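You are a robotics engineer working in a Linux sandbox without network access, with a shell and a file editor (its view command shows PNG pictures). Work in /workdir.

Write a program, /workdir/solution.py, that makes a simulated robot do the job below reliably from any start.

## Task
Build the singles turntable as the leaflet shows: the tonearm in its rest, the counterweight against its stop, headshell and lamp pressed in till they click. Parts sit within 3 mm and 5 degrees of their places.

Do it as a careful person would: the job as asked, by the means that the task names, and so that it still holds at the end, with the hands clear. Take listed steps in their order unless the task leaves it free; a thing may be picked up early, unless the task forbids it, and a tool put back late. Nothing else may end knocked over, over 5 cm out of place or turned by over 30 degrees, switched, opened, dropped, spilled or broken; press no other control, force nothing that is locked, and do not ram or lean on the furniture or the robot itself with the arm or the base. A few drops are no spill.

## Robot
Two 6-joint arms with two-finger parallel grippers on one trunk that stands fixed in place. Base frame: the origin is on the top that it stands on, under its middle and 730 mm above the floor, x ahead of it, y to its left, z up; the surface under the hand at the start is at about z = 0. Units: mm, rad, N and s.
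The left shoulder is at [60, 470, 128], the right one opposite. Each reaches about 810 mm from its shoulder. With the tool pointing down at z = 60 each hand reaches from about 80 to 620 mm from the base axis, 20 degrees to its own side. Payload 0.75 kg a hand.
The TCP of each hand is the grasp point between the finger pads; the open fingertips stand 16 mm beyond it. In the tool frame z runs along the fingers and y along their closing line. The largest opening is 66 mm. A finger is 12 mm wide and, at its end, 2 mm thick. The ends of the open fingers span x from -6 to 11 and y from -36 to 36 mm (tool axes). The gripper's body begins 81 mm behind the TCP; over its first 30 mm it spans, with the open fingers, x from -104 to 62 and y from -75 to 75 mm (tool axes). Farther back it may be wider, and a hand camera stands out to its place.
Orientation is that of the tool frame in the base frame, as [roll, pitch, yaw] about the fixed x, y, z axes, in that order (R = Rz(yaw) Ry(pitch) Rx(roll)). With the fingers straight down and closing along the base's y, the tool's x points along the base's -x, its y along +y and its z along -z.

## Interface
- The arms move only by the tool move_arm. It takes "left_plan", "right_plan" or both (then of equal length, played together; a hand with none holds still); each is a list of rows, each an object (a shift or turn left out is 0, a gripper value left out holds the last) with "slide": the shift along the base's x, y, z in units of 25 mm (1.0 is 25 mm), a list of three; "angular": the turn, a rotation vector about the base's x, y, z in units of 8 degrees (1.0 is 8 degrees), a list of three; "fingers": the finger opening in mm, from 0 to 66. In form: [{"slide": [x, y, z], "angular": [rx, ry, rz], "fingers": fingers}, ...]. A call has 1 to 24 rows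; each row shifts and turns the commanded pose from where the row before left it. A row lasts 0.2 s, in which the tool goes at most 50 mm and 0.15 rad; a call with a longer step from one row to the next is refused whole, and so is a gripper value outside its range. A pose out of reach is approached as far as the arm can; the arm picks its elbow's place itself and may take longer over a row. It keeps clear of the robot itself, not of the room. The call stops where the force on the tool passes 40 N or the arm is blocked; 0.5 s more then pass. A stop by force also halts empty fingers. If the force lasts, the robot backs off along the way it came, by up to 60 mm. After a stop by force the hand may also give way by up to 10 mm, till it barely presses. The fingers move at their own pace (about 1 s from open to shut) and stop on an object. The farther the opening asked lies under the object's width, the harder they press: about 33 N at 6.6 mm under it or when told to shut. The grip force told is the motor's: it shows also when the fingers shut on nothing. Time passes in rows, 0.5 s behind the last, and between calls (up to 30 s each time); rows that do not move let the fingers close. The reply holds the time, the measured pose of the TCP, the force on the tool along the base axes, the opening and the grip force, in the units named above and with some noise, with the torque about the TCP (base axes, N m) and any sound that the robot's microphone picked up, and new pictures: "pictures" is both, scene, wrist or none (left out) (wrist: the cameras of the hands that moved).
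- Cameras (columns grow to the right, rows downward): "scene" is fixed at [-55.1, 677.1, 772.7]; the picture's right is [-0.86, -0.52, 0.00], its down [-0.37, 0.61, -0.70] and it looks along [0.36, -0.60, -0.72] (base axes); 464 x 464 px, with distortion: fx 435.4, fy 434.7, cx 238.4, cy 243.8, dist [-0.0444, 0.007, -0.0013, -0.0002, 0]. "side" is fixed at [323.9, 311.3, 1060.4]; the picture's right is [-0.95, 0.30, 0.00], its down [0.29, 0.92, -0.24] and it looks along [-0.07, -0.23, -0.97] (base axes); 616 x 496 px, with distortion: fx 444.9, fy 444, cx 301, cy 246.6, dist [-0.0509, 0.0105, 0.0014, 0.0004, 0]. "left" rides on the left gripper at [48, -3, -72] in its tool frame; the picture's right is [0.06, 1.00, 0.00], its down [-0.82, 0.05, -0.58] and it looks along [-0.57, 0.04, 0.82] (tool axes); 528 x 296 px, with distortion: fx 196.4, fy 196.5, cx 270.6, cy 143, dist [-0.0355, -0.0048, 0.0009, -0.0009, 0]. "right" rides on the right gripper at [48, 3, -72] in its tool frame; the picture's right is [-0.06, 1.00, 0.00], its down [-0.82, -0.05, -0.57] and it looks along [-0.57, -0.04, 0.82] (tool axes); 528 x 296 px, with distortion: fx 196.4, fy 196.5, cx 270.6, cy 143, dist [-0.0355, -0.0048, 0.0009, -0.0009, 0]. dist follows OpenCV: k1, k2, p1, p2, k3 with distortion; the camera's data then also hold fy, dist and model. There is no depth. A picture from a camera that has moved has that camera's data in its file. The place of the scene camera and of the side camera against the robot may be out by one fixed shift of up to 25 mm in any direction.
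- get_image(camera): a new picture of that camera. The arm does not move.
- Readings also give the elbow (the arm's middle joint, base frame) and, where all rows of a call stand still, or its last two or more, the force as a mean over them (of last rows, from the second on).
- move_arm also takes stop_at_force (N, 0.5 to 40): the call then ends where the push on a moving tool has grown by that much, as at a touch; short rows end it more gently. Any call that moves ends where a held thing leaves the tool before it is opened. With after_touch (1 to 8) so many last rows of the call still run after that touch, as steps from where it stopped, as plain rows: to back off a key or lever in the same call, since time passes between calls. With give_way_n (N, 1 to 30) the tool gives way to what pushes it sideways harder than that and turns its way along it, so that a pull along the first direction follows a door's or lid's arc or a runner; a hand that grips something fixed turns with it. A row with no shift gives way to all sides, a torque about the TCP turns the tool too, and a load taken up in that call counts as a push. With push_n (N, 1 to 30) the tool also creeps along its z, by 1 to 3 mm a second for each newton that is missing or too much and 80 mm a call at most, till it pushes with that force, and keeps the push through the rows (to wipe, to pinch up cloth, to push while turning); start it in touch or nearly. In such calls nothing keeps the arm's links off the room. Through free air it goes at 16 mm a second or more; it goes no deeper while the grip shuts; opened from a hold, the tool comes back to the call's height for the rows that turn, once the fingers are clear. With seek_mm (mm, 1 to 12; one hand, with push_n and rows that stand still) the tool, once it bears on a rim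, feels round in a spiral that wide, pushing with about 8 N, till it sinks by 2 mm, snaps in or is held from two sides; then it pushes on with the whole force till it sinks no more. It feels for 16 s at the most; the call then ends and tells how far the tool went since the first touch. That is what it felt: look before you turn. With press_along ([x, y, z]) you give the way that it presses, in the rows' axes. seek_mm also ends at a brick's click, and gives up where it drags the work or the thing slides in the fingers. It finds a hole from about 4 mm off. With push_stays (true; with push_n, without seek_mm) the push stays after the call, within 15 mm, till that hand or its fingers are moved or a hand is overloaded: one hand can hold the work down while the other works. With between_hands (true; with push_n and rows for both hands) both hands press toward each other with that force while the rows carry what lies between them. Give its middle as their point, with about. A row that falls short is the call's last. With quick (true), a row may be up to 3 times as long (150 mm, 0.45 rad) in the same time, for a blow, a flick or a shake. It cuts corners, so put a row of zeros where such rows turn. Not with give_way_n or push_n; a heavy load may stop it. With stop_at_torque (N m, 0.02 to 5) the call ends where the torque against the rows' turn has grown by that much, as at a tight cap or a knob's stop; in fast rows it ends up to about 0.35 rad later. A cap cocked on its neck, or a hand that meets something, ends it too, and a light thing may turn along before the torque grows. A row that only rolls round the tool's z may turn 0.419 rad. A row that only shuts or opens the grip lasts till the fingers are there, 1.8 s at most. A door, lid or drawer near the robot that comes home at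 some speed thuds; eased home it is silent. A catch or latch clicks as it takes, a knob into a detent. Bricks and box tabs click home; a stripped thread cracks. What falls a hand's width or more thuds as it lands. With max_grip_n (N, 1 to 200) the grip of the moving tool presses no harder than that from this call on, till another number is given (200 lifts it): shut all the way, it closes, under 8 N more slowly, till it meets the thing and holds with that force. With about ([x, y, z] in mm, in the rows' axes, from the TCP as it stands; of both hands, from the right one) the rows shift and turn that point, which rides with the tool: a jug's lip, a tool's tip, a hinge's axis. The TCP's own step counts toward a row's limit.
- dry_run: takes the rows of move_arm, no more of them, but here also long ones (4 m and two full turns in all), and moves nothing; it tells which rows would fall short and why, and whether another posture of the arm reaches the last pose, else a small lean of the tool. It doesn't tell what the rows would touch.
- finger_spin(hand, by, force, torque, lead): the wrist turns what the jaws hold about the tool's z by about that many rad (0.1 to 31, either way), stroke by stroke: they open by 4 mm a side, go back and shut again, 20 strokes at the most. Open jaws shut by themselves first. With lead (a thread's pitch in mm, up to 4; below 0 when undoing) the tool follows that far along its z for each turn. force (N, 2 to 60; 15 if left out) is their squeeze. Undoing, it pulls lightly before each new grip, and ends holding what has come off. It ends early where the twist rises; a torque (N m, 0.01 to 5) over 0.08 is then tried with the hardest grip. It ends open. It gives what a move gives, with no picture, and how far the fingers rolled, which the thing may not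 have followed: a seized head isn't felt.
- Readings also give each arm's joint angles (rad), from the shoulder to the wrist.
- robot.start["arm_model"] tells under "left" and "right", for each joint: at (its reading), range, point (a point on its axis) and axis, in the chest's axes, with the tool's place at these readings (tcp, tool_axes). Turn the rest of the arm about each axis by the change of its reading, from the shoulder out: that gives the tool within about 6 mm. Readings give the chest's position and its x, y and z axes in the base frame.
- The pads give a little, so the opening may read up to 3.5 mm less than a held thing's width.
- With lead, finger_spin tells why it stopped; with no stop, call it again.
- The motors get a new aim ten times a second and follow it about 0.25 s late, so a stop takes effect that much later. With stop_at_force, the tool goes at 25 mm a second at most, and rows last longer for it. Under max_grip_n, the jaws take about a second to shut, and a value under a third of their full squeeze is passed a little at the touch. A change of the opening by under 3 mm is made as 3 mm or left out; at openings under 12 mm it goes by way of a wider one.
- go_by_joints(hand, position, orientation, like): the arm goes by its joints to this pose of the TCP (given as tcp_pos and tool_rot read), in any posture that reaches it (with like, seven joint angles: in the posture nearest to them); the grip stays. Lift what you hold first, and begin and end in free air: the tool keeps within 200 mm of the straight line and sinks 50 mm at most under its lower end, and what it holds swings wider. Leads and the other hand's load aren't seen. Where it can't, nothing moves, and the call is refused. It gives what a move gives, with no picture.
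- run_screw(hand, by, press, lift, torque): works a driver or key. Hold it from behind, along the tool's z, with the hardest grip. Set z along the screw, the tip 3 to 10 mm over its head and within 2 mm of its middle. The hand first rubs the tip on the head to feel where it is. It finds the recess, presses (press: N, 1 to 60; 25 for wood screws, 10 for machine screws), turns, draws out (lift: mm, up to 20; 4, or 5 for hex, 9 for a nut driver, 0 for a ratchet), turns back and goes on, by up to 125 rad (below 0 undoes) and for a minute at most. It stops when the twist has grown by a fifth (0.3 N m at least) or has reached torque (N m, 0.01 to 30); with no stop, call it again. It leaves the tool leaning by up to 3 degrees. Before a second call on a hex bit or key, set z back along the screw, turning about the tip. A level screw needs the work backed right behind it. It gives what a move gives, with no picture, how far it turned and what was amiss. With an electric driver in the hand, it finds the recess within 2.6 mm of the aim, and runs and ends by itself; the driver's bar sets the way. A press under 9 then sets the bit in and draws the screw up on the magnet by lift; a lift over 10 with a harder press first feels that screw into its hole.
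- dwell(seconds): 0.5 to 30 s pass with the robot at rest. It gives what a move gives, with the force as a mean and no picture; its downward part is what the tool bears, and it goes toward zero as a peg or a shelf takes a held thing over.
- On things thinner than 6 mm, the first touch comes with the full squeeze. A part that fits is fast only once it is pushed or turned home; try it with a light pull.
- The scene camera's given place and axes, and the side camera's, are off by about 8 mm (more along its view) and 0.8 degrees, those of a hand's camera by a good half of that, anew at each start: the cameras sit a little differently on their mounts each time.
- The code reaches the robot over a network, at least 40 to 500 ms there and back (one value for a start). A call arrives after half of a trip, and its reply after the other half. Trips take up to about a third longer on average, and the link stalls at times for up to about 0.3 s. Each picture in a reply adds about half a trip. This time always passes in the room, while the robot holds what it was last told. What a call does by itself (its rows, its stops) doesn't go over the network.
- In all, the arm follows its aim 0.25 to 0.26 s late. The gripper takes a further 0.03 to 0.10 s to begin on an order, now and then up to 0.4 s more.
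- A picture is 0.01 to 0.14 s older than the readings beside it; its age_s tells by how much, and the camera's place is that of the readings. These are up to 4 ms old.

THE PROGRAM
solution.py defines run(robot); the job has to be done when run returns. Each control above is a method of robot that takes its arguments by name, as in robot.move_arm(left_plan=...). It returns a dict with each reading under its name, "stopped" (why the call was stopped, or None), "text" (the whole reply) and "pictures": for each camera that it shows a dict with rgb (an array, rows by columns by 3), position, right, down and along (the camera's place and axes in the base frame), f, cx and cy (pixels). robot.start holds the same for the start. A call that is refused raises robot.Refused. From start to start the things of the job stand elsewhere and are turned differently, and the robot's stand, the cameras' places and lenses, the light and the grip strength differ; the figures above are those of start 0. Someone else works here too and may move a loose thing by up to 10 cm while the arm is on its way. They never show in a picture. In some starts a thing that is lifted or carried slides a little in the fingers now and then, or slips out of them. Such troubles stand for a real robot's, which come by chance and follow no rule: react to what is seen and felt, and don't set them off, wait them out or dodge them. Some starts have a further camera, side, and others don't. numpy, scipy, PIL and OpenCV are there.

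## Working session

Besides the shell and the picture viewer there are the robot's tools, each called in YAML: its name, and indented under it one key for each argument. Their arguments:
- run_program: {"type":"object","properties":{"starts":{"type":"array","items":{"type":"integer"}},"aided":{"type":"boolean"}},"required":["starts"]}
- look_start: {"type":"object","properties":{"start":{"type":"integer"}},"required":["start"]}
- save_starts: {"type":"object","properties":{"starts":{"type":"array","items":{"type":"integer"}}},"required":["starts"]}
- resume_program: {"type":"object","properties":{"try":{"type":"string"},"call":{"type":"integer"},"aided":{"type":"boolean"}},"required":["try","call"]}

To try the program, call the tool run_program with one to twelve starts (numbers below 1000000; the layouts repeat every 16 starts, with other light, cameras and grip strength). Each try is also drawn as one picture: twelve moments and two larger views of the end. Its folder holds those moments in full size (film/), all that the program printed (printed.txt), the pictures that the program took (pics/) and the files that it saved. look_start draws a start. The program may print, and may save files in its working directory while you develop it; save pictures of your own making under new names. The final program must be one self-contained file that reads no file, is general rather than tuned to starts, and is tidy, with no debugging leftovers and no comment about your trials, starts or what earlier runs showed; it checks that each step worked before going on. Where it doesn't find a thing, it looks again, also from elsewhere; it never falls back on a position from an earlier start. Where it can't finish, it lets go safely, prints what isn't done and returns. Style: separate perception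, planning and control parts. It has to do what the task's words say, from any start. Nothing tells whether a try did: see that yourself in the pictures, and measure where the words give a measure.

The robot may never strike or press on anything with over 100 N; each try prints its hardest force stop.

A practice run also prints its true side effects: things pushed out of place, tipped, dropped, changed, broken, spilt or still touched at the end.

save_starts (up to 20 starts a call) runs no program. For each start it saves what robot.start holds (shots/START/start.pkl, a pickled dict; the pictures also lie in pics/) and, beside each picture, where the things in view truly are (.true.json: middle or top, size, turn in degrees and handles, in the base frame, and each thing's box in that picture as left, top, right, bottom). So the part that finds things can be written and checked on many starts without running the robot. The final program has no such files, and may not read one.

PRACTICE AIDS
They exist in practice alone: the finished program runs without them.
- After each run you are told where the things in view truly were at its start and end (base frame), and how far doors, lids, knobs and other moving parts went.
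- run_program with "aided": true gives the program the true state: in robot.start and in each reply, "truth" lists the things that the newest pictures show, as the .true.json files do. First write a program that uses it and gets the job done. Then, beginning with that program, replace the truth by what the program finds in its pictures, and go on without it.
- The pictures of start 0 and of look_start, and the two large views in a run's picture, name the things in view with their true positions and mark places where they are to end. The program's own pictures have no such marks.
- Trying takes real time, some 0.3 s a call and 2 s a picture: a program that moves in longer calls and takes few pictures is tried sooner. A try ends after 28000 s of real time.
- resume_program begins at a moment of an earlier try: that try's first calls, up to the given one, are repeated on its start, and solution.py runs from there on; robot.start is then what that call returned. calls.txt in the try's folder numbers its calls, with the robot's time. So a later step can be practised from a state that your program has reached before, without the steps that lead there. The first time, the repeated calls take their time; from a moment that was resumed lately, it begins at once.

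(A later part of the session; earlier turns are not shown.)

```bash
cd /workdir && ls && ls src dev runs 2>/dev/null | head -120 && grep -n "aside" src/*.py
```

```text
dev
pics
runs
shots
solution.py
src
start0
tab.py
dev:
a1.py
a2.py
af.py
b1.py
b1a.pkl
b1b.pkl
b2.py
b3.py
ba.py
base.py
build.py
c1.py
c5.py
c6.py
c7.py
c8.py
c9.py
cal.pkl
casts.pkl
cfg.json
core.py
cr.py
cr2.py
cradle_views.pkl
ctl0.py
dimfit.py
dims.json
dims0.json
dims_new.json
e1.py
e2.py
e_grip.py
e_joint.py
e_joint2.py
e_k.py
e_lag.py
e_lag2.py
e_lag3.py
ed.py
f1.py
f2.py
f3.py
f4.py
fing.py
fric.py
g1.py
g2.py
gt
gt.py
hooks.py
j1.py
j2.py
j3.py
j4.py
j5.py
k1.py
k2.py
k3.py
kin0.py
ks.py
l1.py
l2.py
l3.py
l4.py
lint.py
m.sh
m1.pkl
mem.py
model0.py
mont.py
n.sh
ortho.py
p1.py
p2.py
p3.py
p4.py
peck.py
pmodel.py
q1.py
q2.py
q3.py
q4.py
q5.py
r1.py
r2.py
rec.py
s1.py
s2.py
s3.py
selfcheck.py
sol_021.py
sol_022.py
solution_030.py
src_021
src_022
src_023
src_024
src_028
src_029
src_032
sweeps.pkl
t1.py
t2.py
t3.py
t4.py
t5.py
t6.py
t7.py
tb.py
tones.json
tones.py
trace.py
v1.py
v10.py
v11.py
v12.py
v13.py
v14.py
v15.py
src/50_plan.py:73:    aside: float
src/50_plan.py:79:        return self.aside < 2.8 and abs(self.short) < 3 and self.tilt < 4.8
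src/50_plan.py:113:        return misfit.aside < 5 and misfit.short < self.depth - 4 and misfit.tilt < 12
src/70_job.py:292:        """Tap a lined-up part on its mate till it goes in, each time a little aside of where it has sunk deepest.
src/70_job.py:297:        aside, guides = 1.7 * unit(np.cross(way, line.R[:, 1])), self.world.mean[name](part.guides)
src/70_job.py:304:                line = best.moved(turn(way, direction) @ aside)
src/70_job.py:355:        if misfit.aside < 30 and -30 < misfit.short < depth + 10:
```

```bash
cd /workdir && cat src/70_job.py
```

```text
# ======================================================================================
# The job
# ======================================================================================

class Missing(Unable):
    """A thing was not found although the whole work area was searched."""


class Askew(Unable):
    """A part does not lie in the fingers as it was thought to."""


class Scout:
    """Takes the hand cameras to where they are needed, and keeps the estimate true."""

    def __init__(self, motion):
        self.motion, self.arms, self.world = motion, motion.arms, motion.world
        self.support = {}

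    def look(self, hand, without=()):
        """Take in a picture from where a hand is, and tell each thing's support in it."""
        self.motion.check_load(hand)
        for name in self.world.children(hand):
            self.world.loosen(name, 0.25)
        self.support = observe(self.world, self.arms.view(hand), without)
        return self.support

    def sweep(self):
        """Pictures of the whole work area from above; one with the fingers half shut shows where each camera sits."""
        views = []
        for hand, side in (("right", -1), ("left", 1)):
            for y, tilt, opening in ((540, 0, WIDEST), (380, 0, 25), (220, 0, WIDEST), (115, 15, WIDEST)):
                tool = Pose(pointing(-90 * side, tilt), (290, side * y, 260))
                self.motion.travel(hand, self.arms.linkages[hand].solve(tool))
                if abs(self.arms.gap(hand) - opening) > 5:
                    self.arms.fingers(hand, opening)
                views.append(self.arms.view(hand))
                self.world.add_view(views[-1])
            calibrate(self.world, hand, [view for view in views if view.hand == hand])
        return views

    def survey(self):
        """Find the things from above. Of one that is seen only dimly, the likeliest spot is noted."""
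        world, views = self.world, self.sweep()
        for name in ("plinth", "board", "leaflet", "platter", "hub", "adapter", "lamp"):
            if name in world.parent:
                continue
            found = sight(world, name, views, rounds=FAR if name in UPRIGHT else FAR[1:] if name == "platter" else NEAR)
            if found and found[0].sound:
                world.adopt(found[0].world)
                if name == "board":
                    for part, cradle in CRADLES.items():
                        world.put(part, world.pose("board") @ cradle, TUMBLING, share=0.4)
                    world.fit(views, list(CRADLES))
            elif found:
                self.motion.lost[name] = found[0].world.centre(name)

    def look_at(self, target, distance, without=(), earlier=(), hands=HANDS):
        """A view of a spot, from another side than some earlier views; None where no idle hand gets there."""
        for hand in filter(self.world.children, HANDS):
            self.motion.go_home(hand)
        eyes = [self.world.camera(view).t for view in earlier]
        options = [Planner(self.world, hand).viewpoints(target, self.arms.angles(hand), distance, eyes, without)
                   for hand in hands if not self.world.children(hand)]
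        return self._look_from(heapq.merge(*options, key=lambda option: option[0]), without)

    def _look_from(self, viewpoints, without=()):
        for _, hand, angles in itertools.islice(viewpoints, 5):
            with suppress(Unable):
                self.motion.travel(hand, angles)
                if self.arms.gap(hand) < 45:
                    self.arms.fingers(hand, WIDEST)
                self.look(hand, without)
                return self.world.views[-1]
        return None

    def look_around(self, target, without=(), distance=70):
        first = self.look_at(target, distance, without)
        second = first and self.look_at(target, distance, without, [first], [first.hand])
        return [view for view in (first, second) if view]

    def look_across(self, name):
        """Have the idle hand look at a held part along the line on which the fingers close, if it gets there."""
        holder = self.world.parent[name]
        hand, target = OTHER[holder], self.motion.pose(name)(PARTS[name].guides).mean(0)
        self.world.loosen(name, 0.6)
        self._look_from(self.motion.planner(hand).viewpoints(target, self.arms.angles(hand), without=[name],
                                                             along=self.motion.tool(holder).R[:, 1]))
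        self.motion.go_home(hand)

    def locate(self, name):
        """Find a thing's pose from close by. Where it is not at its last place, search ever further from there."""
        world = self.world
        last = world.centre(name) if name in world.parent else self.motion.lost.get(name, np.array([300, -200, 0]))
        if self._examine(name, last):
            return
        if not world.children(name):
            world.forget(name)
        spots = sorted(SEARCH_SPOTS, key=lambda spot: np.linalg.norm(spot[:2] - last[:2]))
        for first in range(0, len(spots), 3):
            world.drop_views()
            views = [view for view in (self.look_at(spot, 170, [name]) for spot in spots[first:first + 3]) if view]
            found = views and sight(world, name, views)
            if found and found[0].promising and self._examine(name, found[0].world.centre(name)):
                return
        raise Missing(f"the {name} is nowhere to be seen")

    def _examine(self, name, spot):
        """Look for a thing at a spot and, if it seems to be nearby, there; tell whether it was found."""
        world = self.world
        for _ in range(3):
            world.drop_views()
            views = self.look_around(np.r_[spot[:2], np.clip(spot[2], 10, 110)], [name], 200 if name in UPRIGHT else 70)
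            found = views and sight(world, name, views, spot, 140, FAR if name in UPRIGHT else NEAR)
            if not found or not found[0].promising:
                return False
            spot, last = found[0].world.centre(name), spot
            if np.linalg.norm((spot - last)[:2]) < 30:
                best = self._make_sure(name, views, found)
                if best.sound:
                    world.adopt(best.world)
                return best.sound
        return False

    def _make_sure(self, name, views, found):
        """Add views from further sides while it is in doubt which way round a part lies; return the best sighting."""
        while len(views) < 4 and is_in_doubt(name, found):
            spot = found[0].world.centre(name)
            view = self.look_at(spot, 70, [name], views, [views[0].hand])
            if not view:
                break
            views = views + [view]
            found = sight(self.world, name, views, spot, 40, known=[found[0].world.pose(name)])
        return found[0]


class Job:
    """The steps of the leaflet, each checked before the next."""

    TRIES = 12
    POKES = (8, 12, 16, 20, 25, 30)
    TAPS = (0, 180, 90, 270, 45, 225, 135, 315, 0, 180)     # the directions, in degrees, in which to feel for a hole

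    def __init__(self, robot):
        self.arms = Arms(robot)
        self.world = World(self.arms.linkages, self.arms.mounts)
        self.motion = Motion(self.arms, self.world)
        self.scout = Scout(self.motion)
        self.seated, self.clicked, self.failures = set(), set(), dict.fromkeys(PARTS, 0)

    def holder(self, name):
        return self.world.parent.get(name) if self.world.parent.get(name) in HANDS else None

    def way(self, name):
        return self.world.pose(PARTS[name].mate).R @ PARTS[name].way

    def misfit(self, name):
        return PARTS[name].misfit(self.world.pose(PARTS[name].mate), self.motion.pose(name))

    # ---- taking

    def grasp(self, name, stance):
        """Close in on a part by sight and shut the fingers on it. Returns its pose in the tool's frame."""
        motion, arms, hand, grip = self.motion, self.arms, stance.hand, stance.grip
        planned = stance.tool
        for standoff in (STANDOFF, 22):
            motion.move(hand, backed(stance.tool, standoff))
            if abs(arms.gap(hand) - stance.opening) > 2:
                arms.fingers(hand, stance.opening)
            support = self.scout.look(hand)[name]
            pose = motion.pose(name) if self.holder(name) else as_it_rests(name, motion.pose(name))
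            stance.tool = nearest_tool([pose @ turn_ for turn_ in PARTS[name].alike], grip.held, stance.tool)
            if support.denies or stance.tool.apart(planned) > (25 if self.holder(name) else 10):
                raise Unable(f"the {name} is no longer where it was")
        try:
            if motion.planner(hand).strikes(stance.tool):
                raise Unable(f"there is no room to take the {name} as planned")
            motion.home_in(hand, stance.tool, stance.tool.R[:, 2], grip.pads, 1.2)
            arms.fingers(hand, 0)
            if not grip.least < arms.gap(hand) < grip.width + 3:
                raise Unable(f"the fingers have not got hold of the {name}")
        except Unable:
            self.world.shunned[hand].append(stance.tool)
            arms.fingers(hand, stance.opening)
            motion.back_off(hand)
            raise
        motion.grips[hand] = grip
        return grip.held.moved((motion.tool(hand).inv(stance.tool(grip.spot)) - grip.spot) * [1, 0, 1])

    def check_hold(self, name, hand):
        if self.scout.look(hand)[name].denies:
            raise Askew(f"the {name} does not lie in the fingers as it should")

    def take(self, name):
        """Take a part up from where it lies, or draw it off its mate if it is on that askew."""
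        engaged = PARTS[name].has_entered(self.misfit(name))
        for rider in self.world.children(name):
            self.seated.discard(rider)
            self.motion.lose(rider)
        stance = choose_grip(self.world, name) or choose_grip(self.world, name, leeway=LEEWAY)
        if not stance:
            raise Unable(f"the {name} lies where no hand can take it")
        held = self.grasp(name, stance)
        board = self.scout.support.get("board")
        self.world.drop_views()
        self.world.hold(name, stance.hand, held)
        self.clicked.discard(name)
        if engaged:
            self.withdraw(name)
        else:
            self.motion.slide(stance.hand, self.motion.tool(stance.hand).moved(45 * Z))
        self.check_hold(name, stance.hand)
        if board and board.share > 0.6 and self.scout.support["board"].denies:
            self.world.shunned[stance.hand].append(stance.tool)
            self.let_go(name, stance.opening)
            raise Unable(f"the board has come up with the {name}")

    def hand_over(self, name, handover):
        giver, taker = handover.giving.hand, handover.taking.hand
        self.motion.travel(giver, self.world.angles_for(giver, handover.giving.tool))
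        self.world.drop_views()
        self.check_hold(name, giver)
        self.world.doubt(self.world.views[-1], spread(4, 1))
        held = self.grasp(name, handover.taking)
        self.arms.fingers(giver, handover.giving.opening)
        self.world.hold(name, taker, held)
        self.motion.back_off(giver)
        self.check_hold(name, taker)

    def grip(self, name):
        return self.motion.grips[self.holder(name)].holding(self.world.mean[name])

    def make_ready(self, name):
        """Change the hold on a part, in mid-air or by way of the table, till it can be seated. Returns that stance."""
        for changes in range(5):
            hand, grip = self.holder(name), self.grip(name)
            stance = grip.cost < MAKESHIFT and Planner(self.world, hand, leeway=LEEWAY).leaving(name, grip, 35)
            cost = stance.cost - 5 * (1 + changes) if stance else STRANDED
            if cost < HANDING:
                return stance
            relay = Relay(self.world, name, hand, LEEWAY)
            parking = relay.parking(grip, min(cost - PARKING, 16))
            handover = relay.handover(grip, PARKING + parking.cost + 5 * changes if parking else cost)
            if handover:
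                self.hand_over(name, handover)
            elif stance and not parking:
                return stance
            else:
                self.put_down(name, parking)
                self.scout.locate(name)
                self.take(name)
        raise Askew(f"the {name} cannot be seated as it is held")

    # ---- seating

    def seating_tool(self, name, stance):
        """Where a stance's tool has to be, by the newest estimate, for its part to sit."""
        return nearest_tool(PARTS[name].seats(self.world.pose(PARTS[name].mate)), self.world.mean[name], stance.tool)

    def present(self, name, stance):
        """Bring a held part, by sight, in line with its seat and just short of its mate."""
        world, motion, part, hand = self.world, self.motion, PARTS[name], stance.hand
        planned = stance.tool

        def before(distance):
            stance.tool = self.seating_tool(name, stance)
            if stance.tool.apart(planned, 60) > 25:
                raise Unable(f"the {name} or its seat has shifted")
            return stance.tool.moved(-(part.depth + distance) * self.way(name))

        world.drop_views()
        for distance in (18, 9, 9, 9):
            aimed = before(distance)
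            motion.move(hand, aimed)
            self.check_hold(name, hand)
            for thing in {"plinth", part.mate} - {"hub"}:
                if self.scout.support[thing].denies:
                    raise Unable(f"the {thing} is not where it was thought to be")
            if distance == 18 and (name == "lamp" or self.failures[name]):
                self.scout.look_across(name)
            if distance < 18 and aimed.apart(before(distance)) < 2:
                break
        self.line_up(name, stance.tool)

    def line_up(self, name, line):
        """Bring a held part to just short of its mate, on the line along which the tool would come to a pose."""
        part, way = PARTS[name], self.way(name)
        self.motion.home_in(self.holder(name), line.moved(-(part.depth + 2) * way), way,
                            self.world.mean[name](part.guides), 0.7)

    def enter(self, name, line, reach):
        """Tap a lined-up part on its mate till it goes in, each time a little aside of where it has sunk deepest.

        A tap goes so many mm at most. Returns the line on which the part went in.
        """
        part, hand, way = PARTS[name], self.holder(name), self.way(name)
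        aside, guides = 1.7 * unit(np.cross(way, line.R[:, 1])), self.world.mean[name](part.guides)
        best, least = line, np.inf
        for direction in (None, *self.TAPS):
            if direction is not None:
                self.check_hold(name, hand)
                if np.linalg.norm(self.world.mean[name](part.guides) - guides, axis=1).max() > 3:
                    raise Unable(f"the {name} has shifted in the fingers")
                line = best.moved(turn(way, direction) @ aside)
                self.line_up(name, line)
            self.arms.press(hand, way, 4, reach)
            misfit = self.misfit(name)
            if part.has_entered(misfit):
                return line
            if misfit.short < least - 0.4:
                best, least = line, misfit.short
        raise Unable(f"the {name} has not found its way onto its seat")

    def insert(self, name, stance):
        """Ease a presented part onto its mate and push it home."""
        arms, part, hand, clicks = self.arms, PARTS[name], stance.hand, self.arms.clicks
        line = self.enter(name, stance.tool, part.depth + 4)
        if not (part.clicks and arms.clicks > clicks):
            self.check_entry(name, hand)
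            self.motion.shove(hand, line, self.way(name), self.world.mean[name](part.guides[0]), part.forces)
        if part.clicks and arms.clicks > clicks:
            self.clicked.add(name)
        elif part.clicks and part.button is None:
            self.check_entry(name, hand)
            raise Unable(f"the {name} has not clicked")

    def glide(self, name, stance):
        """Slide a presented part along its mate, and leave it lightly pushed against its stop."""
        hand, way = stance.hand, self.way(name)
        self.enter(name, stance.tool, 12)
        for _ in range(3):
            self.motion.advance(hand, self.seating_tool(name, stance).moved(3 * way), way)
            reached = self.misfit(name).short < 2
            self.check_entry(name, hand)
            if reached:
                return
        if self.misfit(name).short > 5:
            raise Unable(f"the {name} has stuck on its way")

    def look_after_touch(self, name, hand):
        """Look at a part and at all that a push on it may have shifted, and tell the part's support."""
        self.world.loosen("plinth", 0.1)
        if PARTS[name].mate != "plinth":
            self.world.loosen(PARTS[name].mate, 0.7)
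        return self.scout.look(hand)[name]

    def check_entry(self, name, hand):
        self.world.loosen(name, 0.3)
        if self.look_after_touch(name, hand).denies or not PARTS[name].has_entered(self.misfit(name)):
            raise Unable(f"the {name} has not gone onto its seat")

    def withdraw(self, name):
        """Draw a held part back from its mate, if it is at that."""
        hand, misfit, depth = self.holder(name), self.misfit(name), PARTS[name].depth
        if misfit.aside < 30 and -30 < misfit.short < depth + 10:
            self.motion.slide(hand, self.motion.tool(hand).moved((misfit.short - depth - 14) * self.way(name)), Motion.SLOW)

    def settle(self, name, along=0):
        """From now on, take a part to be on its seat, give or take so many mm along its way."""
        part = PARTS[name]
        pose = self.world.pose(part.mate).inv @ self.motion.pose(name)
        seat = part.nearest_seat(Pose(), pose)
        seat.R = swing(pose.R[:, 2], seat.R[:, 2]) @ pose.R
        self.world.put(name, seat, part.slack(along), part.mate, 0.7)

    def release(self, name, stance):
        self.settle(name, along=4)
        self.arms.fingers(stance.hand, stance.opening)
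        self.world.drop_views()
        self.motion.back_off(stance.hand)
        self.check_seat(name, stance.hand)

    def check_seat(self, name, hand):
        if self.look_after_touch(name, hand).weak:
            raise Unable(f"the {name} does not seem to sit right")

    def poke(self, name):
        """Press a part that has entered its mate home with shut fingertips."""
        world, motion, part = self.world, self.motion, PARTS[name]
        stances = [stance for stance in (Planner(world, hand).poking(name) for hand in HANDS) if stance]
        if not stances:
            raise Unable(f"no hand can press on the {name}")
        stance = min(stances, key=lambda each: each.cost + 2 * (each.hand != world.views[-1].hand))
        hand, way, clicks = stance.hand, self.way(name), self.arms.clicks

        def above(distance):
            return stance.tool.moved(world.pose(name)(part.button) - stance.tool(FINGERTIP) - distance * way)

        motion.move(hand, above(40))
        self.check_entry(name, hand)
        self.arms.fingers(hand, 0)
        motion.slide(hand, above(14))
        self.check_entry(name, hand)
        motion.home_in(hand, above(3), way, [FINGERTIP], 0.8)
        self.arms.press(hand, way, 3, 6)
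        motion.shove(hand, motion.tool(hand), way, FINGERTIP, self.POKES)
        if self.arms.clicks > clicks:
            self.clicked.add(name)
            self.settle(name)
        motion.slide(hand, above(40))
        self.arms.fingers(hand, WIDEST)
        self.check_seat(name, hand)

    def sits(self, name):
        return self.misfit(name).none and (name in self.clicked or not PARTS[name].clicks)

    def fit(self, name):
        """One try at a step of the leaflet, from wherever the part is."""
        part = PARTS[name]
        for other in PARTS:
            if other != name and self.holder(other):
                self.put_down(other)
        if "plinth" not in self.world.parent or self.failures[name]:
            self.scout.locate("plinth")
        if not self.holder(name):
            self.scout.locate(name)
            if not (self.sits(name) or part.button is not None and part.has_entered(self.misfit(name))):
                self.take(name)
        if self.holder(name):
            stance = self.make_ready(name)
            self.present(name, stance)
            (self.glide if part.glides else self.insert)(name, stance)
            self.release(name, stance)
        if part.button is not None and not self.sits(name):
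            self.poke(name)
        if not self.sits(name):
            raise Unable(f"the {name} does not seem to sit right")
        self.settle(name)

    def put_down(self, name, stance=None):
        """Lay a held part on the table: as planned, else ready to be seated, else just as it hangs from the hand."""
        hand, grip = self.holder(name), self.grip(name)
        planner, hanging = Planner(self.world, hand, leeway=LEEWAY), [-grip.held.R[2]]
        stance = (stance or planner.parking(name, grip, PARTS[name].rests, 16, takers=[hand])
                  or planner.parking(name, grip, hanging, room=90) or planner.parking(name, grip, hanging, room=15))
        if not stance:
            raise Unable(f"there is no room to put the {name} down")
        self.motion.move(hand, stance.tool.moved(25 * Z))
        self.let_go(name, stance.opening)

    def let_go(self, name, opening):
        """Lower a held part till it bears on what lies under it, and leave it there."""
        hand = self.holder(name)
        for _ in range(8):
            height = self.motion.tool(hand).t[2]
            self.arms.press(hand, -Z, 4, 30)
            if height - self.motion.tool(hand).t[2] < 35:
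                break
        pose = self.motion.pose(name)
        self.arms.fingers(hand, opening)
        self.world.put(name, pose, TUMBLING)
        self.motion.back_off(hand)

    def review(self, name):
        """Look at a seated part once more, and open its step again unless it plainly sits."""
        self.world.drop_views()
        self.world.loosen("plinth", 0.2)
        self.world.loosen(name, 0.7)
        if self.scout.look_at(self.world.centre(name), 70) and (self.scout.support[name].weak or not self.sits(name)):
            self.seated.discard(name)

    # ---- the whole

    def attempt(self, step, *arguments):
        """Do a step, and return the trouble that it ran into, if any."""
        try:
            step(*arguments)
        except Exception as trouble:
            print(f"Trouble: {trouble}.")
            return trouble
        return None

    def recover(self, name, trouble):
        """Clear up after a failed try at a step."""
        self.failures[name] += self.TRIES // 3 if isinstance(trouble, Missing) else 1
        if self.holder(name):
            self.attempt(self.withdraw, name)
        if self.holder(name) and (isinstance(trouble, Askew) or self.failures[name] % 3 == 0):
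            self.attempt(self.put_down, name)
        if PARTS[name].mate == "tonearm":
            self.attempt(self.review, "tonearm")

    def open_steps(self):
        return [name for name in PARTS if name not in self.seated]

    def assemble(self):
        """Do the open steps in their order, till none is left or one has failed too often."""
        while self.open_steps() and self.failures[self.open_steps()[0]] < self.TRIES:
            name = self.open_steps()[0]
            trouble = self.attempt(self.fit, name)
            if trouble:
                self.recover(name, trouble)
            else:
                self.seated.add(name)

    def build(self):
        self.attempt(self.scout.survey)
        self.assemble()
        if not self.open_steps():
            for name in list(PARTS)[:0:-1]:
                self.attempt(self.review, name)
            self.assemble()
        for hand in HANDS:
            for name in self.world.children(hand):
                if self.attempt(self.put_down, name) and self.holder(name):
                    self.attempt(self.let_go, name, min(self.arms.gap(hand) + 10, WIDEST))
            self.attempt(self.motion.go_home, hand)
        print("Not done: " + ", ".join(self.open_steps()) + "." if self.open_steps() else "The turntable is built.")


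def run(robot):
    Job(robot).build()
```

```bash
cd /workdir && cat src/50_plan.py
```

```text
# ======================================================================================
# Planning
# ======================================================================================

class Unable(Exception):
    """A step cannot be done as things stand."""


STANDOFF = 55
LEEWAY = 1.5        # by how much nearer than at first planned a hand may come to things, if need be
BOTH_WAYS = (0, 180)
MAKESHIFT = 8       # the cost of a grip in which a part cannot be seated


def spins(step):
    return [Pose(turn(Z, angle)) for angle in range(0, 360, step)]


def pointing(compass, tilt):
    """The tool's axes when it points down, leaning by tilt toward a compass direction that its camera faces."""
    return turn(Z, compass) @ turn(Y, 180 - tilt)


def backed(tool, distance):
    return tool @ Pose(t=-distance * Z)


@dataclass(eq=False)
class Grip:
    """A way to hold a part: its pose in the tool's frame, the spot between the pads and its width there."""
    held: Pose
    spot: np.ndarray
    width: float
    cost: float = 0.0

    @property
    def least(self):
        """The least opening that the fingers can read while they hold the part."""
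        return max(self.width - 6, 2)

    @property
    def pads(self):
        return self.spot + np.outer((-0.5, 0.5), self.width * Y)

    def holding(self, held):
        return Grip(held, self.spot, self.width, self.cost)


def grips(middle, across, width, cost=0.0, rolls=(0,), leans=range(0, 360, 10)):
    """The grips from all sides that close along a line through a part, from deep ones to those at the very tips."""
    found = []
    for lean, roll, depth in itertools.product(leans, rolls, (4, 8, 11, 13)):
        R, spot = swing(Y, across) @ turn(Y, lean) @ turn(Z, roll), np.r_[PAD[:2], depth]
        found.append(Grip(Pose(R, middle - R @ spot).inv, spot, width, cost + (depth - 4) ** 2 / 40))
    return found


def makeshifts(middle, across, width, leans=range(0, 360, 20), cost=0):
    """Grips that serve only to get a part up from an awkward place."""
    return grips(middle, across, width, MAKESHIFT + cost, BOTH_WAYS, leans)


def in_view(options):
    """The grips of a slim part, dearer the more the hand's own camera would see it end on."""
    for grip in options:
        grip.cost += (max(40 - degrees_between(grip.held.inv(EYE), Z), 0) / 10) ** 2
    return options


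@dataclass
class Misfit:
    """How a part lies against its seat: mm across the way that it goes on, mm short along it, and degrees of tilt."""
    aside: float
    short: float
    tilt: float

    @property
    def none(self):
        return self.aside < 2.8 and abs(self.short) < 3 and self.tilt < 4.8


@dataclass
class Part:
    """What the job needs to know of a part. Its seat, and the way that it goes on, are in its mate's frame."""
    grips: list
    alike: list         # the turns that leave it as it was
    mate: str
    seat: Pose
    way: np.ndarray
    depth: float        # how far before its seat it first meets its mate
    guides: tuple       # the points of it that have to be in line with its mate
    rests: tuple        # the directions in it that may point up when it lies ready to be taken and seated
    forces: tuple = (7,)        # the pushes that the fingers give it in turn, once it has entered
    button: np.ndarray = None   # where shut fingertips can press it home
    play: tuple = (1, 1, 1)     # by how many degrees it may turn on its seat
    clicks: bool = False
    glides: bool = False        # whether it runs level along its mate up to a stop
    spins: bool = False

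    def seats(self, mate):
        return [mate @ self.seat @ turn_ for turn_ in (spins(15) if self.spins else self.alike)]

    def nearest_seat(self, mate, pose):
        return min(self.seats(mate), key=lambda seat: np.linalg.norm(seat.R - pose.R))

    def misfit(self, mate, pose):
        seat, way = self.nearest_seat(mate, pose), mate.R @ self.way
        off = seat(self.guides) - pose(self.guides)
        return Misfit(np.linalg.norm(off - np.outer(off @ way, way), axis=1).max(), (off @ way).min(),
                      degrees_between(seat.R[:, 2], pose.R[:, 2]))

    def has_entered(self, misfit):
        return misfit.aside < 5 and misfit.short < self.depth - 4 and misfit.tilt < 12

    def slack(self, along):
        """How it may shift on its mate, if by so many mm along its way."""
        return spread(np.maximum(along * np.abs(self.way), 0.6), self.play)


PARTS = {
    "hub": Part(grips(35.5 * Z, Y, 50) + grips(58 * Z, Y, 6.6, 7) + makeshifts(14 * Z, Y, 6.5)
                + makeshifts(35.5 * Z + 17 * Y, Z, 11.7, [0]), spins(15),
                *SEATS["hub"], -Z, 28, (ORIGIN, 30 * Z), (X + Z, Z - X, X, -X)),
    "platter": Part(grips(20 * Z, X + Y, 40.3) + makeshifts(15 * Z, X + Y, 40.3), spins(90),
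                    *SEATS["platter"], -Z, 36, (10 * Z, 30 * Z), (Z,), play=(1, 1, 15), spins=True),
    "adapter": Part(grips(5.5 * Z, Y, 37) + grips(7.5 * Z, Y, 37, 1.5) + makeshifts(7 * Z + 11 * Y, Z, 14, [0]), spins(15),
                    *SEATS["adapter"], -Z, 20.8, (ORIGIN, 15 * Z), (Z,)),
    "tonearm": Part(grips(22 * Z, Y, 25.8, 0, BOTH_WAYS) + grips(11 * Z, X, 25.8, 3, BOTH_WAYS)
                    + grips(TUBE - 26 * X, Y, 8.4, 5, BOTH_WAYS) + makeshifts(TUBE - 26 * X, Z, 8.4)
                    + makeshifts(19 * Z + 4 * Y, Z, 37.7, [0]) + makeshifts(19 * Z - 4 * Y, Z, 37.7, [180]), [Pose()],
                    *SEATS["tonearm"], -Z, 20.9, (ORIGIN, TUBE + REST - PIVOT), (Z,), play=(1, 2.5, 1)),
    "weight": Part(grips(ORIGIN, Y, 31.5) + makeshifts(10 * Y, Z, 20.6, [0]),
                   spins(15) + [spin @ Pose(turn(X, 180)) for spin in spins(15)],
                   *SEATS["weight"], -X, 29.1, (-10 * Z, 10 * Z), (Z, -Z, X, -X), glides=True),
    "headshell": Part(grips(np.array([-28, 0, 3]), Y, 18, 0, BOTH_WAYS) + makeshifts(np.array([-36, 0, -9]), Y, 16.3)
                      + makeshifts(np.array([-28, 0, -5]), Z, 18.9) + makeshifts(np.array([-21.3, 0, 1]), X, 54), [Pose()],
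                      *SEATS["headshell"], X, 10, (5 * X, -15 * X), (Z,),
                      (8, 12, 15, 18, 21, 25, 30), clicks=True),
    "lamp": Part(in_view([grip for at in (17, 21, 26, 31, 37) for grip in grips(at * Z, Y, 14, abs(at - 26) / 10)])
                 + makeshifts(23.5 * Z, Z, 47, [0]) + makeshifts(3.5 * Z, Y, 4.6, cost=3), spins(15),
                 *SEATS["lamp"], -Z, 10.9, (ORIGIN, 20 * Z), (X, -X),
                 (6, 9, 12), button=47 * Z, clicks=True)}


def as_it_rests(name, pose):
    """A loose part's pose, trued up where it stands or lies about level; a round one gets a level y axis."""
    shape, axis = SHAPES[name], pose.R[:, 2]
    rests = [Z, -Z] + ([unit(axis * [1, 1, 0])] if shape.is_round and abs(axis[2]) < 0.5 else [])
    R = next((swing(axis, rest) for rest in rests if degrees_between(axis, rest) < 6), np.eye(3)) @ pose.R
    if shape.is_round:
        R = swing(Z, R[:, 2]) @ turn(Z, bearing(R[:, 2]) if abs(R[2, 2]) < 0.999 else 0)
    return Pose(R, pose(shape.centre) - R @ shape.centre)


@dataclass
class Stance:
    """A hand at a part, to take it or to leave it."""
    hand: str
    grip: Grip
    tool: Pose
    opening: float
    cost: float


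PARKING_SPOTS = sorted((np.array([x, y, 0]) for x in range(130, 480, 45) for y in range(-495, 496, 45)),
                       key=lambda spot: np.hypot(0.5 * (spot[0] - 250), spot[1]))


def home(world, hand):
    """The angles at which an arm waits, out of the other's way."""
    linkage = world.linkages[hand]
    return linkage.solve(Pose(pointing(0, 0), linkage.base.t + [230, 0, 110]))


class Planner:
    """Finds clear poses and ways for one hand among the things, with the other arm at home or as given."""

    def __init__(self, world, hand, other=None, leeway=0.0):
        self.world, self.hand, self.linkage, self.leeway = world, hand, world.linkages[hand], leeway
        other = other or Posture(home(world, OTHER[hand]), WIDEST)
        tool = world.tool(OTHER[hand], other.angles)
        self.things = world.standing()
        self.things.update({name: (SHAPES[name], tool @ world.mean[name]) for name in world.children(OTHER[hand])})
        self.load = [(SHAPES[name], world.mean[name]) for name in world.children(hand)]
        self.robot = [(MAST, Pose()), (GRIPPER, tool), *finger_parts(tool, other.gap),
                      *arm_parts(world.linkages[OTHER[hand]], other.angles)]

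    def clearance(self, angles, opening, load=(), without=(), enough=15.0):
        """How near the arm and its load, a list of (shape, pose in the tool), come to anything."""
        tool = self.world.tool(self.hand, angles)
        foot, upper, fore = arm_parts(self.linkage, angles)
        near = [thing for name, thing in self.things.items() if name not in without] + self.robot + [foot]
        moving = [(part, 0) for part in finger_parts(tool, opening)] + [((GRIPPER, tool), 5), (fore, 10)]
        moving += [((shape, tool @ held), 0) for shape, held in load]
        least = min([height_over_table(*part) - margin for part, margin in moving]
                    + [enough, gap_between((GRIPPER, tool), upper, enough)])
        for (part, margin), thing in itertools.product(moving, near):
            if least > -3:
                least = min(least, gap_between(part, thing, least + margin) - margin)
        return least

    def strikes(self, tool):
        """Whether the gripper's body would meet the table or a thing."""
        body = GRIPPER, tool
        return height_over_table(*body) < 0 or any(gap_between(body, thing, 1) < 0 for thing in self.things.values())

    def reach(self, tool):
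        """The angles for a pose of the tool and how awkward they are, or None."""
        angles = self.world.angles_for(self.hand, tool)
        room = self.linkage.room(angles)
        if room < 0.04:
            return None
        stretch = max(1.1 - angles[2] + self.linkage.crank, 0)
        strain = np.array([max(0.35 - room, 0) / 0.15, stretch / 0.4, angles[3] / 1.2, angles[5] / 4])
        trouble = sum(max(1 - tool.apart(pose, 100) / 90, 0) for pose in self.world.shunned[self.hand])
        return angles, strain @ strain + 6 * trouble

    # ---- stances

    def stance(self, name, grip, poses, away, under=np.inf):
        """The best stance at a part in any of some like poses; away is how the part moves there or from there."""
        options = []
        for tool in (pose @ grip.held.inv for pose in poses):
            reached = lean_cost(tool) < under and self.reach(tool)
            if reached:
                options.append((lean_cost(tool) + reached[1], tool))
        best = None
        for (cost, tool), (spare, extra) in itertools.product(sorted(options, key=lambda pair: pair[0]), ((18, 0), (9, 1.5))):
            opening = min(grip.width + spare, WIDEST)
            if cost + extra < under:
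                cost += extra + self._crowding(name, grip, tool, opening, away)
                if cost < under:
                    best, under = Stance(self.hand, grip, tool, opening, cost), cost
        return best

    def _crowding(self, name, grip, tool, opening, away):
        """The cost of how near the hand comes to other things at a stance, and on its ways there and back."""
        if min(gap_between(part, (SHAPES[name], tool @ grip.held), 4)
               for part in finger_parts(tool, opening) + [(GRIPPER, tool)]) < 2 - self.leeway:
            return np.inf
        checks = [(tool, opening, 0.6), (tool, grip.width, 0.6), (backed(tool, 5), opening, 2),
                  (backed(tool, 20), opening, 3), (backed(tool, STANDOFF), opening, 4),
                  (tool.moved(away / 3), grip.width, 1.5), (tool.moved(away), grip.width, 3)]
        cost = 0
        for pose, gap, least in checks:
            reached = self.reach(pose)
            clear = self.clearance(reached[0], gap, without=[name], enough=least + 4) if reached else -9
            if clear < least - self.leeway:
                return np.inf
            cost = max(cost, 4 * (1 - (clear - least) / 4) ** 2)
        return cost

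    def taking(self, name, grip, under=np.inf):
        pose = as_it_rests(name, self.world.pose(name))
        return self.stance(name, grip, [pose @ turn_ for turn_ in PARTS[name].alike], 45 * Z, under)

    def leaving(self, name, grip, under=np.inf):
        part, mate = PARTS[name], self.world.pose(PARTS[name].mate)
        return self.stance(name, grip, part.seats(mate), -(part.depth + 15) * mate.R @ part.way, under)

    def parking(self, name, grip, ups, under=np.inf, room=30, takers=HANDS):
        """A stance that lays a held part, with one of some directions up, on a free spot within a taker's reach."""
        shape = SHAPES[name]
        spots = [spot for spot in PARKING_SPOTS if np.linalg.norm(spot - self.linkage.base.t) < 680
                 and any(np.linalg.norm(spot - self.world.linkages[hand].base.t) < 635 for hand in takers)]
        for level in (Pose(swing(up, Z)) for up in ups):
            fingers = finger_parts(level @ grip.held.inv, min(grip.width + 18, WIDEST))
            lift = max(-height_over_table(shape, level), *(2 - height_over_table(*finger) for finger in fingers))
            poses = [spin @ level.moved(lift * Z - level(shape.centre) * [1, 1, 0]) for spin in spins(30)]
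            free = (self._free(name, [pose.moved(spot) for pose in poses], room) for spot in spots)
            for placed in itertools.islice(filter(None, free), 12 * (least_lean_cost(grip, poses) < under)):
                stance = self.stance(name, grip, placed, 45 * Z, under)
                if stance:
                    return stance
        return None

    def _free(self, name, poses, room):
        """Those of a part's poses that keep so far away from all else."""
        others = [thing for other, thing in self.things.items() if other != name] + [(MAST, Pose())]
        return [pose for pose in poses if all(gap_between((SHAPES[name], pose), other, room) >= room for other in others)]

    def poking(self, name):
        """The best stance with the shut fingertips on a part's button, or None."""
        pose, best = self.world.pose(name), None
        for compass, tilt in itertools.product(range(0, 360, 30), (0, 12)):
            R = pointing(compass, tilt)
            tool = Pose(R, pose(PARTS[name].button) - R @ FINGERTIP)
            reached = [self.reach(backed(tool, back)) for back in (0, STANDOFF)]
            if all(reached) and all(self.clearance(each[0], 0, without=[name]) > 5 for each in reached):
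                cost = reached[0][1] + tilt / 6
                if not best or cost < best.cost:
                    best = Stance(self.hand, None, tool, 0, cost)
        return best

    # ---- ways

    def route(self, start, goal, opening):
        """The postures to pass from start to goal through free air: as low as is safe, else by some detour."""
        ends = [(angles, self.clearance(angles, opening, self.load)) for angles in (start, goal)]

        def spare(stops, least):
            """The clearance on a way beyond what is wanted, which is less near the ends; exact only down to least."""
            found = np.inf
            for a, b in itertools.pairwise(stops):
                for angles in np.linspace(a, b, 2 + int(self._distance(a, b) / 20)):
                    wanted = min(15, *(clear - 1.5 + 0.2 * self._distance(angles, end) for end, clear in ends))
                    found = min(found, self.clearance(angles, opening, self.load) - wanted)
                    if found < least:
                        return found
            return found

        far = bool(np.linalg.norm(self.linkage.pose(start).t - self.linkage.pose(goal).t) > 100)
        best, best_spare = None, -7
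        for height in (0, 110, 140, 180, 230, 290, 350)[far:]:
            stops = [start, self._raised(start, height), self._raised(goal, height), goal]
            found = spare(stops, best_spare)
            if found >= 0:
                return stops[1:]
            if found > best_spare:
                best, best_spare = stops, found
        if best_spare < -3:
            best = self._detour(start, goal, lambda a, b: spare([a, b], -2) > -2) or best
        if not best:
            raise Unable("no clear way for the arm")
        return best[1:]

    def _detour(self, start, goal, is_clear):
        """A way found by growing random clear steps from both ends till they meet, with its corners cut; or None."""
        trees, anchors = ([[start]], [[goal]]), np.array([start, goal, home(self.world, self.hand)])
        for attempt in range(900):
            own, other = trees[attempt % 2], trees[1 - attempt % 2]
            target = RANDOM.dirichlet((0.4, 0.4, 0.3)) @ anchors + RANDOM.normal([0, -0.1, 0, 0, 0, 0], [0.25] * 5 + [0.6])
            path = min(own, key=lambda path: self._distance(path[-1], target))
            step = path[-1] + (target - path[-1]) * min(RANDOM.uniform(30, 120) / self._distance(path[-1], target), 1)
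            if self.linkage.room(step) > 0.04 and is_clear(step, path[-1]):
                own.append(path + [step])
                rest = min(other, key=lambda path: self._distance(path[-1], step))
                if is_clear(rest[-1], step):
                    return cut_corners((own[-1] + rest[::-1])[::1 if own is trees[0] else -1], is_clear)
        return None

    def _distance(self, a, b):
        return float(np.linalg.norm((a - b) * [450, 450, 400, 200, 200, 110]))

    def _raised(self, angles, height):
        """The posture that has the tool at least this high, drawn toward the shoulder where the arm falls short."""
        tool = self.linkage.pose(angles)
        rise = max(height - tool.t[2], 0)
        for share in (0, 0.3, 0.6, 1):
            inward = unit((self.linkage.base.t - tool.t) * [1, 1, 0]) * share * rise
            raised = self.linkage.solve(tool.moved(rise * Z + inward), angles)
            if self.linkage.room(raised) > 0:
                return raised
        return angles

    def viewpoints(self, target, start, distance=70, earlier=(), without=(), along=Z):
        """Yield (cost, hand, angles) for views of a point, the best first: about along a line, and unlike earlier ones."""
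        queue = []
        for compass, tilt, further in itertools.product(range(0, 360, 30), range(-45, 61, 15), (0, 40, 130)):
            tool = backed(Pose(pointing(compass, tilt), target), distance + further)
            reached = self.reach(tool)
            if reached:
                eye = tool(EYE)
                repeated = sum(max(1 - degrees_between(eye - target, other - target) / 45, 0) for other in earlier)
                cost = reached[1] + self._distance(start, reached[0]) / 200 + 8 * repeated + further / 15
                cost += 8 * (1 - abs(unit(eye - target) @ along)) + (tilt / 45) ** 2
                heapq.heappush(queue, (cost, tuple(reached[0]), tuple(eye)))
        things = [thing for name, thing in self.things.items() if name not in without] + self.robot
        things = [(shape.solids, pose) for shape, pose in things]
        spots = target + 10 * np.array([ORIGIN, X, -X, Y, -Y])
        while queue:
            cost, angles, eye = heapq.heappop(queue)
            if not eye:
                yield cost, self.hand, np.array(angles)
            elif self.clearance(np.array(angles), WIDEST) >= 15:
                free = cast(things, np.array(eye), unit(spots - eye)).distance > np.linalg.norm(spots - eye, axis=1) - 12
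                heapq.heappush(queue, (cost + 10 * (1 - free.mean()), angles, ()))


def cut_corners(stops, is_clear):
    """A way without the stops that it can do without."""
    if len(stops) < 3:
        return stops
    onward = next((index for index in range(len(stops) - 1, 1, -1) if is_clear(stops[0], stops[index])), 1)
    return stops[:1] + cut_corners(stops[onward:], is_clear)


def lean_cost(tool):
    """A tool works best pointing down."""
    lean = np.degrees(np.arccos(np.clip(-tool.R[2, 2], -1, 1)))
    return (lean / 22) ** 2 + (max(lean - 50, 0) / 8) ** 2 if lean < 80 else np.inf


def least_lean_cost(grip, poses):
    return min(lean_cost(pose @ grip.held.inv) for pose in poses)


def nearest_tool(poses, held, like):
    """The tool's pose for that one of a part's like poses which needs the least turn from an earlier choice."""
    return min((pose @ held.inv for pose in poses), key=lambda tool: np.linalg.norm(tool.R - like.R))


@dataclass
class Handover:
    """The stances of two hands that meet in mid-air, and the cost of that and of seating the part after it."""
    giving: Stance
    taking: Stance
    cost: float


HANDING, PARKING, STRANDED = 12, 18, 50     # the costs of a handover, of a new grip from the table, and of neither


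def seating_grips(world, name):
    """The grips that suit a part's seat, each after the least that it can cost there, the cheapest first."""
    seats = PARTS[name].seats(world.pose(PARTS[name].mate))
    bounds = [(grip.cost + least_lean_cost(grip, seats), grip) for grip in PARTS[name].grips]
    return sorted((pair for pair in bounds if pair[0] < MAKESHIFT), key=lambda pair: pair[0])


class Relay:
    """Plans how a part gets from a giver's grip into one that seats it: by way of the other hand, or of the table."""

    def __init__(self, world, name, giver, leeway=0.0):
        self.world, self.name, self.least, self.onward = world, name, 4 - leeway, {}
        self.giver, self.taker = (Planner(world, hand, leeway=leeway) for hand in (giver, OTHER[giver]))
        part, options = PARTS[name], seating_grips(world, name)
        self.seaters = [planner.hand for planner in (self.giver, self.taker)
                        if any(planner.leaving(name, grip, 12) for _, grip in options[:24])]
        self.detour = np.inf
        if self.seaters == [giver]:
            self.back = Relay(world, name, OTHER[giver])
            self.detour = PARKING + 4 if any(self.back.parking(grip, 12) for _, grip in options[:2]) else np.inf
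            options += [(HANDING + grip.cost - MAKESHIFT, grip) for grip in part.grips if grip.cost >= MAKESHIFT]
        self.options = [(bound, grip, grip.holding(grip.held @ turn_)) for bound, grip in options
                        for turn_ in part.alike[::2 if len(part.alike) > 4 else 1]]
        self.axes = np.array([turned.held.R[2] for _, _, turned in self.options]).reshape(-1, 3)
        self.probes = np.array([turned.held.inv(self._edges(turned.width)) for _, _, turned in self.options])

    def parking(self, grip, under):
        """The giver's stance to lay the part ready for a hand that can seat it, if that costs under so much."""
        return self.giver.parking(self.name, grip, PARTS[self.name].rests, under, takers=self.seaters)

    @staticmethod
    def _edges(width):
        """Points along the edges of the open and the shut fingers."""
        return np.vstack([pose(shape.solids[0].corners[:4] * (1 - share) + shape.solids[0].corners[4:] * share)
                          for opening in (width, width + 12) for shape, pose in finger_parts(Pose(), opening)
                          for share in (0, 0.15, 0.35)])

    def handover(self, grip, under):
        """The best handover from a grip, if it costs under so much."""
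        facing = np.flatnonzero(self.axes @ grip.held.R[2] < 0.25)
        if not len(facing):
            return None
        probes = grip.held(self.probes[facing])
        gaps = np.min([shape.distance(pose.inv(probes.reshape(-1, 3))).reshape(len(facing), -1).min(1)
                       for shape, pose in finger_parts(Pose(), grip.width)], 0)
        best, tries = None, 0
        bounds = np.array([self.options[index][0] for index in facing]) + HANDING + self._tightness(gaps)
        for bound, index in sorted(zip(bounds, facing)):
            if bound >= under or tries > (8 if best else 16):
                break
            least, second, turned = self.options[index]
            cost = HANDING + self._tightness(self._gap(grip, turned))
            if cost + least < under:
                cost += self._onward(second, least)
                meeting = cost < under and self._meeting(grip, turned, under - cost)
                tries += cost < under or second.cost >= MAKESHIFT
                if meeting:
                    best = Handover(*meeting, cost + meeting[0].cost)
                    under = best.cost - 0.5
        return best

    def _tightness(self, gap):
        return np.where(gap < self.least, np.inf, (9 - np.minimum(gap, 9)) ** 2 / 8)

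    def _onward(self, grip, least):
        """The cost of getting the part from one of the taker's grips to its seat."""
        if grip not in self.onward and grip.cost < MAKESHIFT:
            stance = self.taker.leaving(self.name, grip, 20)
            self.onward[grip] = grip.cost + stance.cost if stance else least + self.detour
        elif grip not in self.onward:
            handover = self.back.handover(grip, HANDING + 8)
            self.onward[grip] = least - HANDING + handover.cost if handover else np.inf
        return self.onward[grip]

    def _gap(self, first, second):
        """How near the two hands come to each other, as the one closes in and the other lets go."""
        def hand(grip, spare, back):
            tool = backed(grip.held.inv, back)
            return [(part, 0) for part in finger_parts(tool, min(grip.width + spare, WIDEST))] + [((GRIPPER, tool), 5)]

        if min(gap_between(part, (SHAPES[self.name], Pose()), 4) for part, _ in hand(second, 12, 0)) < 2:
            return 0.0
        least = 9.0
        for one, other in (((0, 0), (12, 0)), ((0, 0), (0, 0)), ((12, 0), (0, 0)), ((0, 0), (12, 15)), ((12, 15), (0, 0))):
            for (a, margin), (b, more) in itertools.product(hand(first, *one), hand(second, *other)):
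                if least > self.least:
                    least = min(least, gap_between(a, b, least + margin + more) - margin - more)
        return least

    def _meeting(self, first, second, under):
        """The stances of the giver and the taker at the handiest place to meet, or None."""
        giver, taker = self.giver, self.taker
        across = unit(first.held.R[2] - second.held.R[2])
        onward = unit(taker.linkage.base.t - giver.linkage.base.t)
        options = []
        for roll, yaw, x, z in itertools.product(range(0, 360, 30), (-25, 0, 25), (250, 340), (200, 280)):
            pose = Pose(turn(Z, yaw) @ turn(onward, roll) @ swing(across, onward), (x, 0, z))
            tools = [pose @ grip.held.inv for grip in (first, second)]
            reached = [max(tool.R[2, 2] for tool in tools) < 0.2 and each.reach(tool)
                       for each, tool in zip((giver, taker), tools)]
            if all(reached):
                options.append((0.3 * (reached[0][1] + reached[1][1]) + (z - 200) / 200, tools, reached[0][0]))
        for cost, tools, angles in sorted(options, key=lambda option: option[0])[:8]:
            near = Planner(self.world, taker.hand, Posture(angles, first.width))
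            ways = [taker.reach(backed(tools[1], back)) for back in (STANDOFF, 22, 0)]
            if (cost < under and all(ways) and giver.reach(backed(tools[0], STANDOFF))
                    and giver.clearance(angles, first.width, [(SHAPES[self.name], first.held)], [self.name]) >= 15
                    and all(near.clearance(way[0], second.width, (), [self.name], 3) >= 2 for way in ways)):
                return [Stance(each.hand, grip, tool, min(grip.width + 12, WIDEST), cost)
                        for each, grip, tool in zip((giver, taker), (first, second), tools)]
        return None


def choose_grip(world, name, leeway=0.0):
    """The best stance to take a part: to seat it with that hand, else with the other, else to lay it ready; or None."""
    part = PARTS[name]
    loose = [as_it_rests(name, world.pose(name)) @ turn_ for turn_ in part.alike]
    seats = part.seats(world.pose(part.mate))
    planners = [Planner(world, hand, leeway=leeway) for hand in HANDS]
    bounds = [(grip.cost + least_lean_cost(grip, loose), least_lean_cost(grip, seats), grip) for grip in part.grips]
    best, under = None, 30.0
    for (first, last, grip), planner in itertools.product(sorted(bounds, key=lambda each: each[0] + each[1]), planners):
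        take = (grip.cost < MAKESHIFT and first + last < under
                and planner.taking(name, grip, under - grip.cost - last))
        leave = take and planner.leaving(name, grip, under - grip.cost - take.cost)
        if leave:
            best, under = take, grip.cost + take.cost + leave.cost - 0.3
    if under < HANDING + 3:
        return best
    relays, found, under = {hand: Relay(world, name, hand, leeway) for hand in HANDS}, 0, under if best else np.inf
    for (first, _, grip), planner in itertools.product(sorted(bounds, key=lambda each: each[0]), planners):
        allowed = min(under - HANDING, 25)
        take = found < 4 and first < allowed and planner.taking(name, grip, allowed - grip.cost)
        if take:
            cost = grip.cost + take.cost
            onward = min(under - cost, STRANDED)
            parked = relays[planner.hand].parking(grip, min(onward - PARKING, 12))
            onward = PARKING + parked.cost if parked else onward
            handover = relays[planner.hand].handover(grip, onward)
            if parked or handover or not best:
                best, under = take, cost + (handover.cost if handover else onward) - 1
                found += under < HANDING + PARKING
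    return best
```

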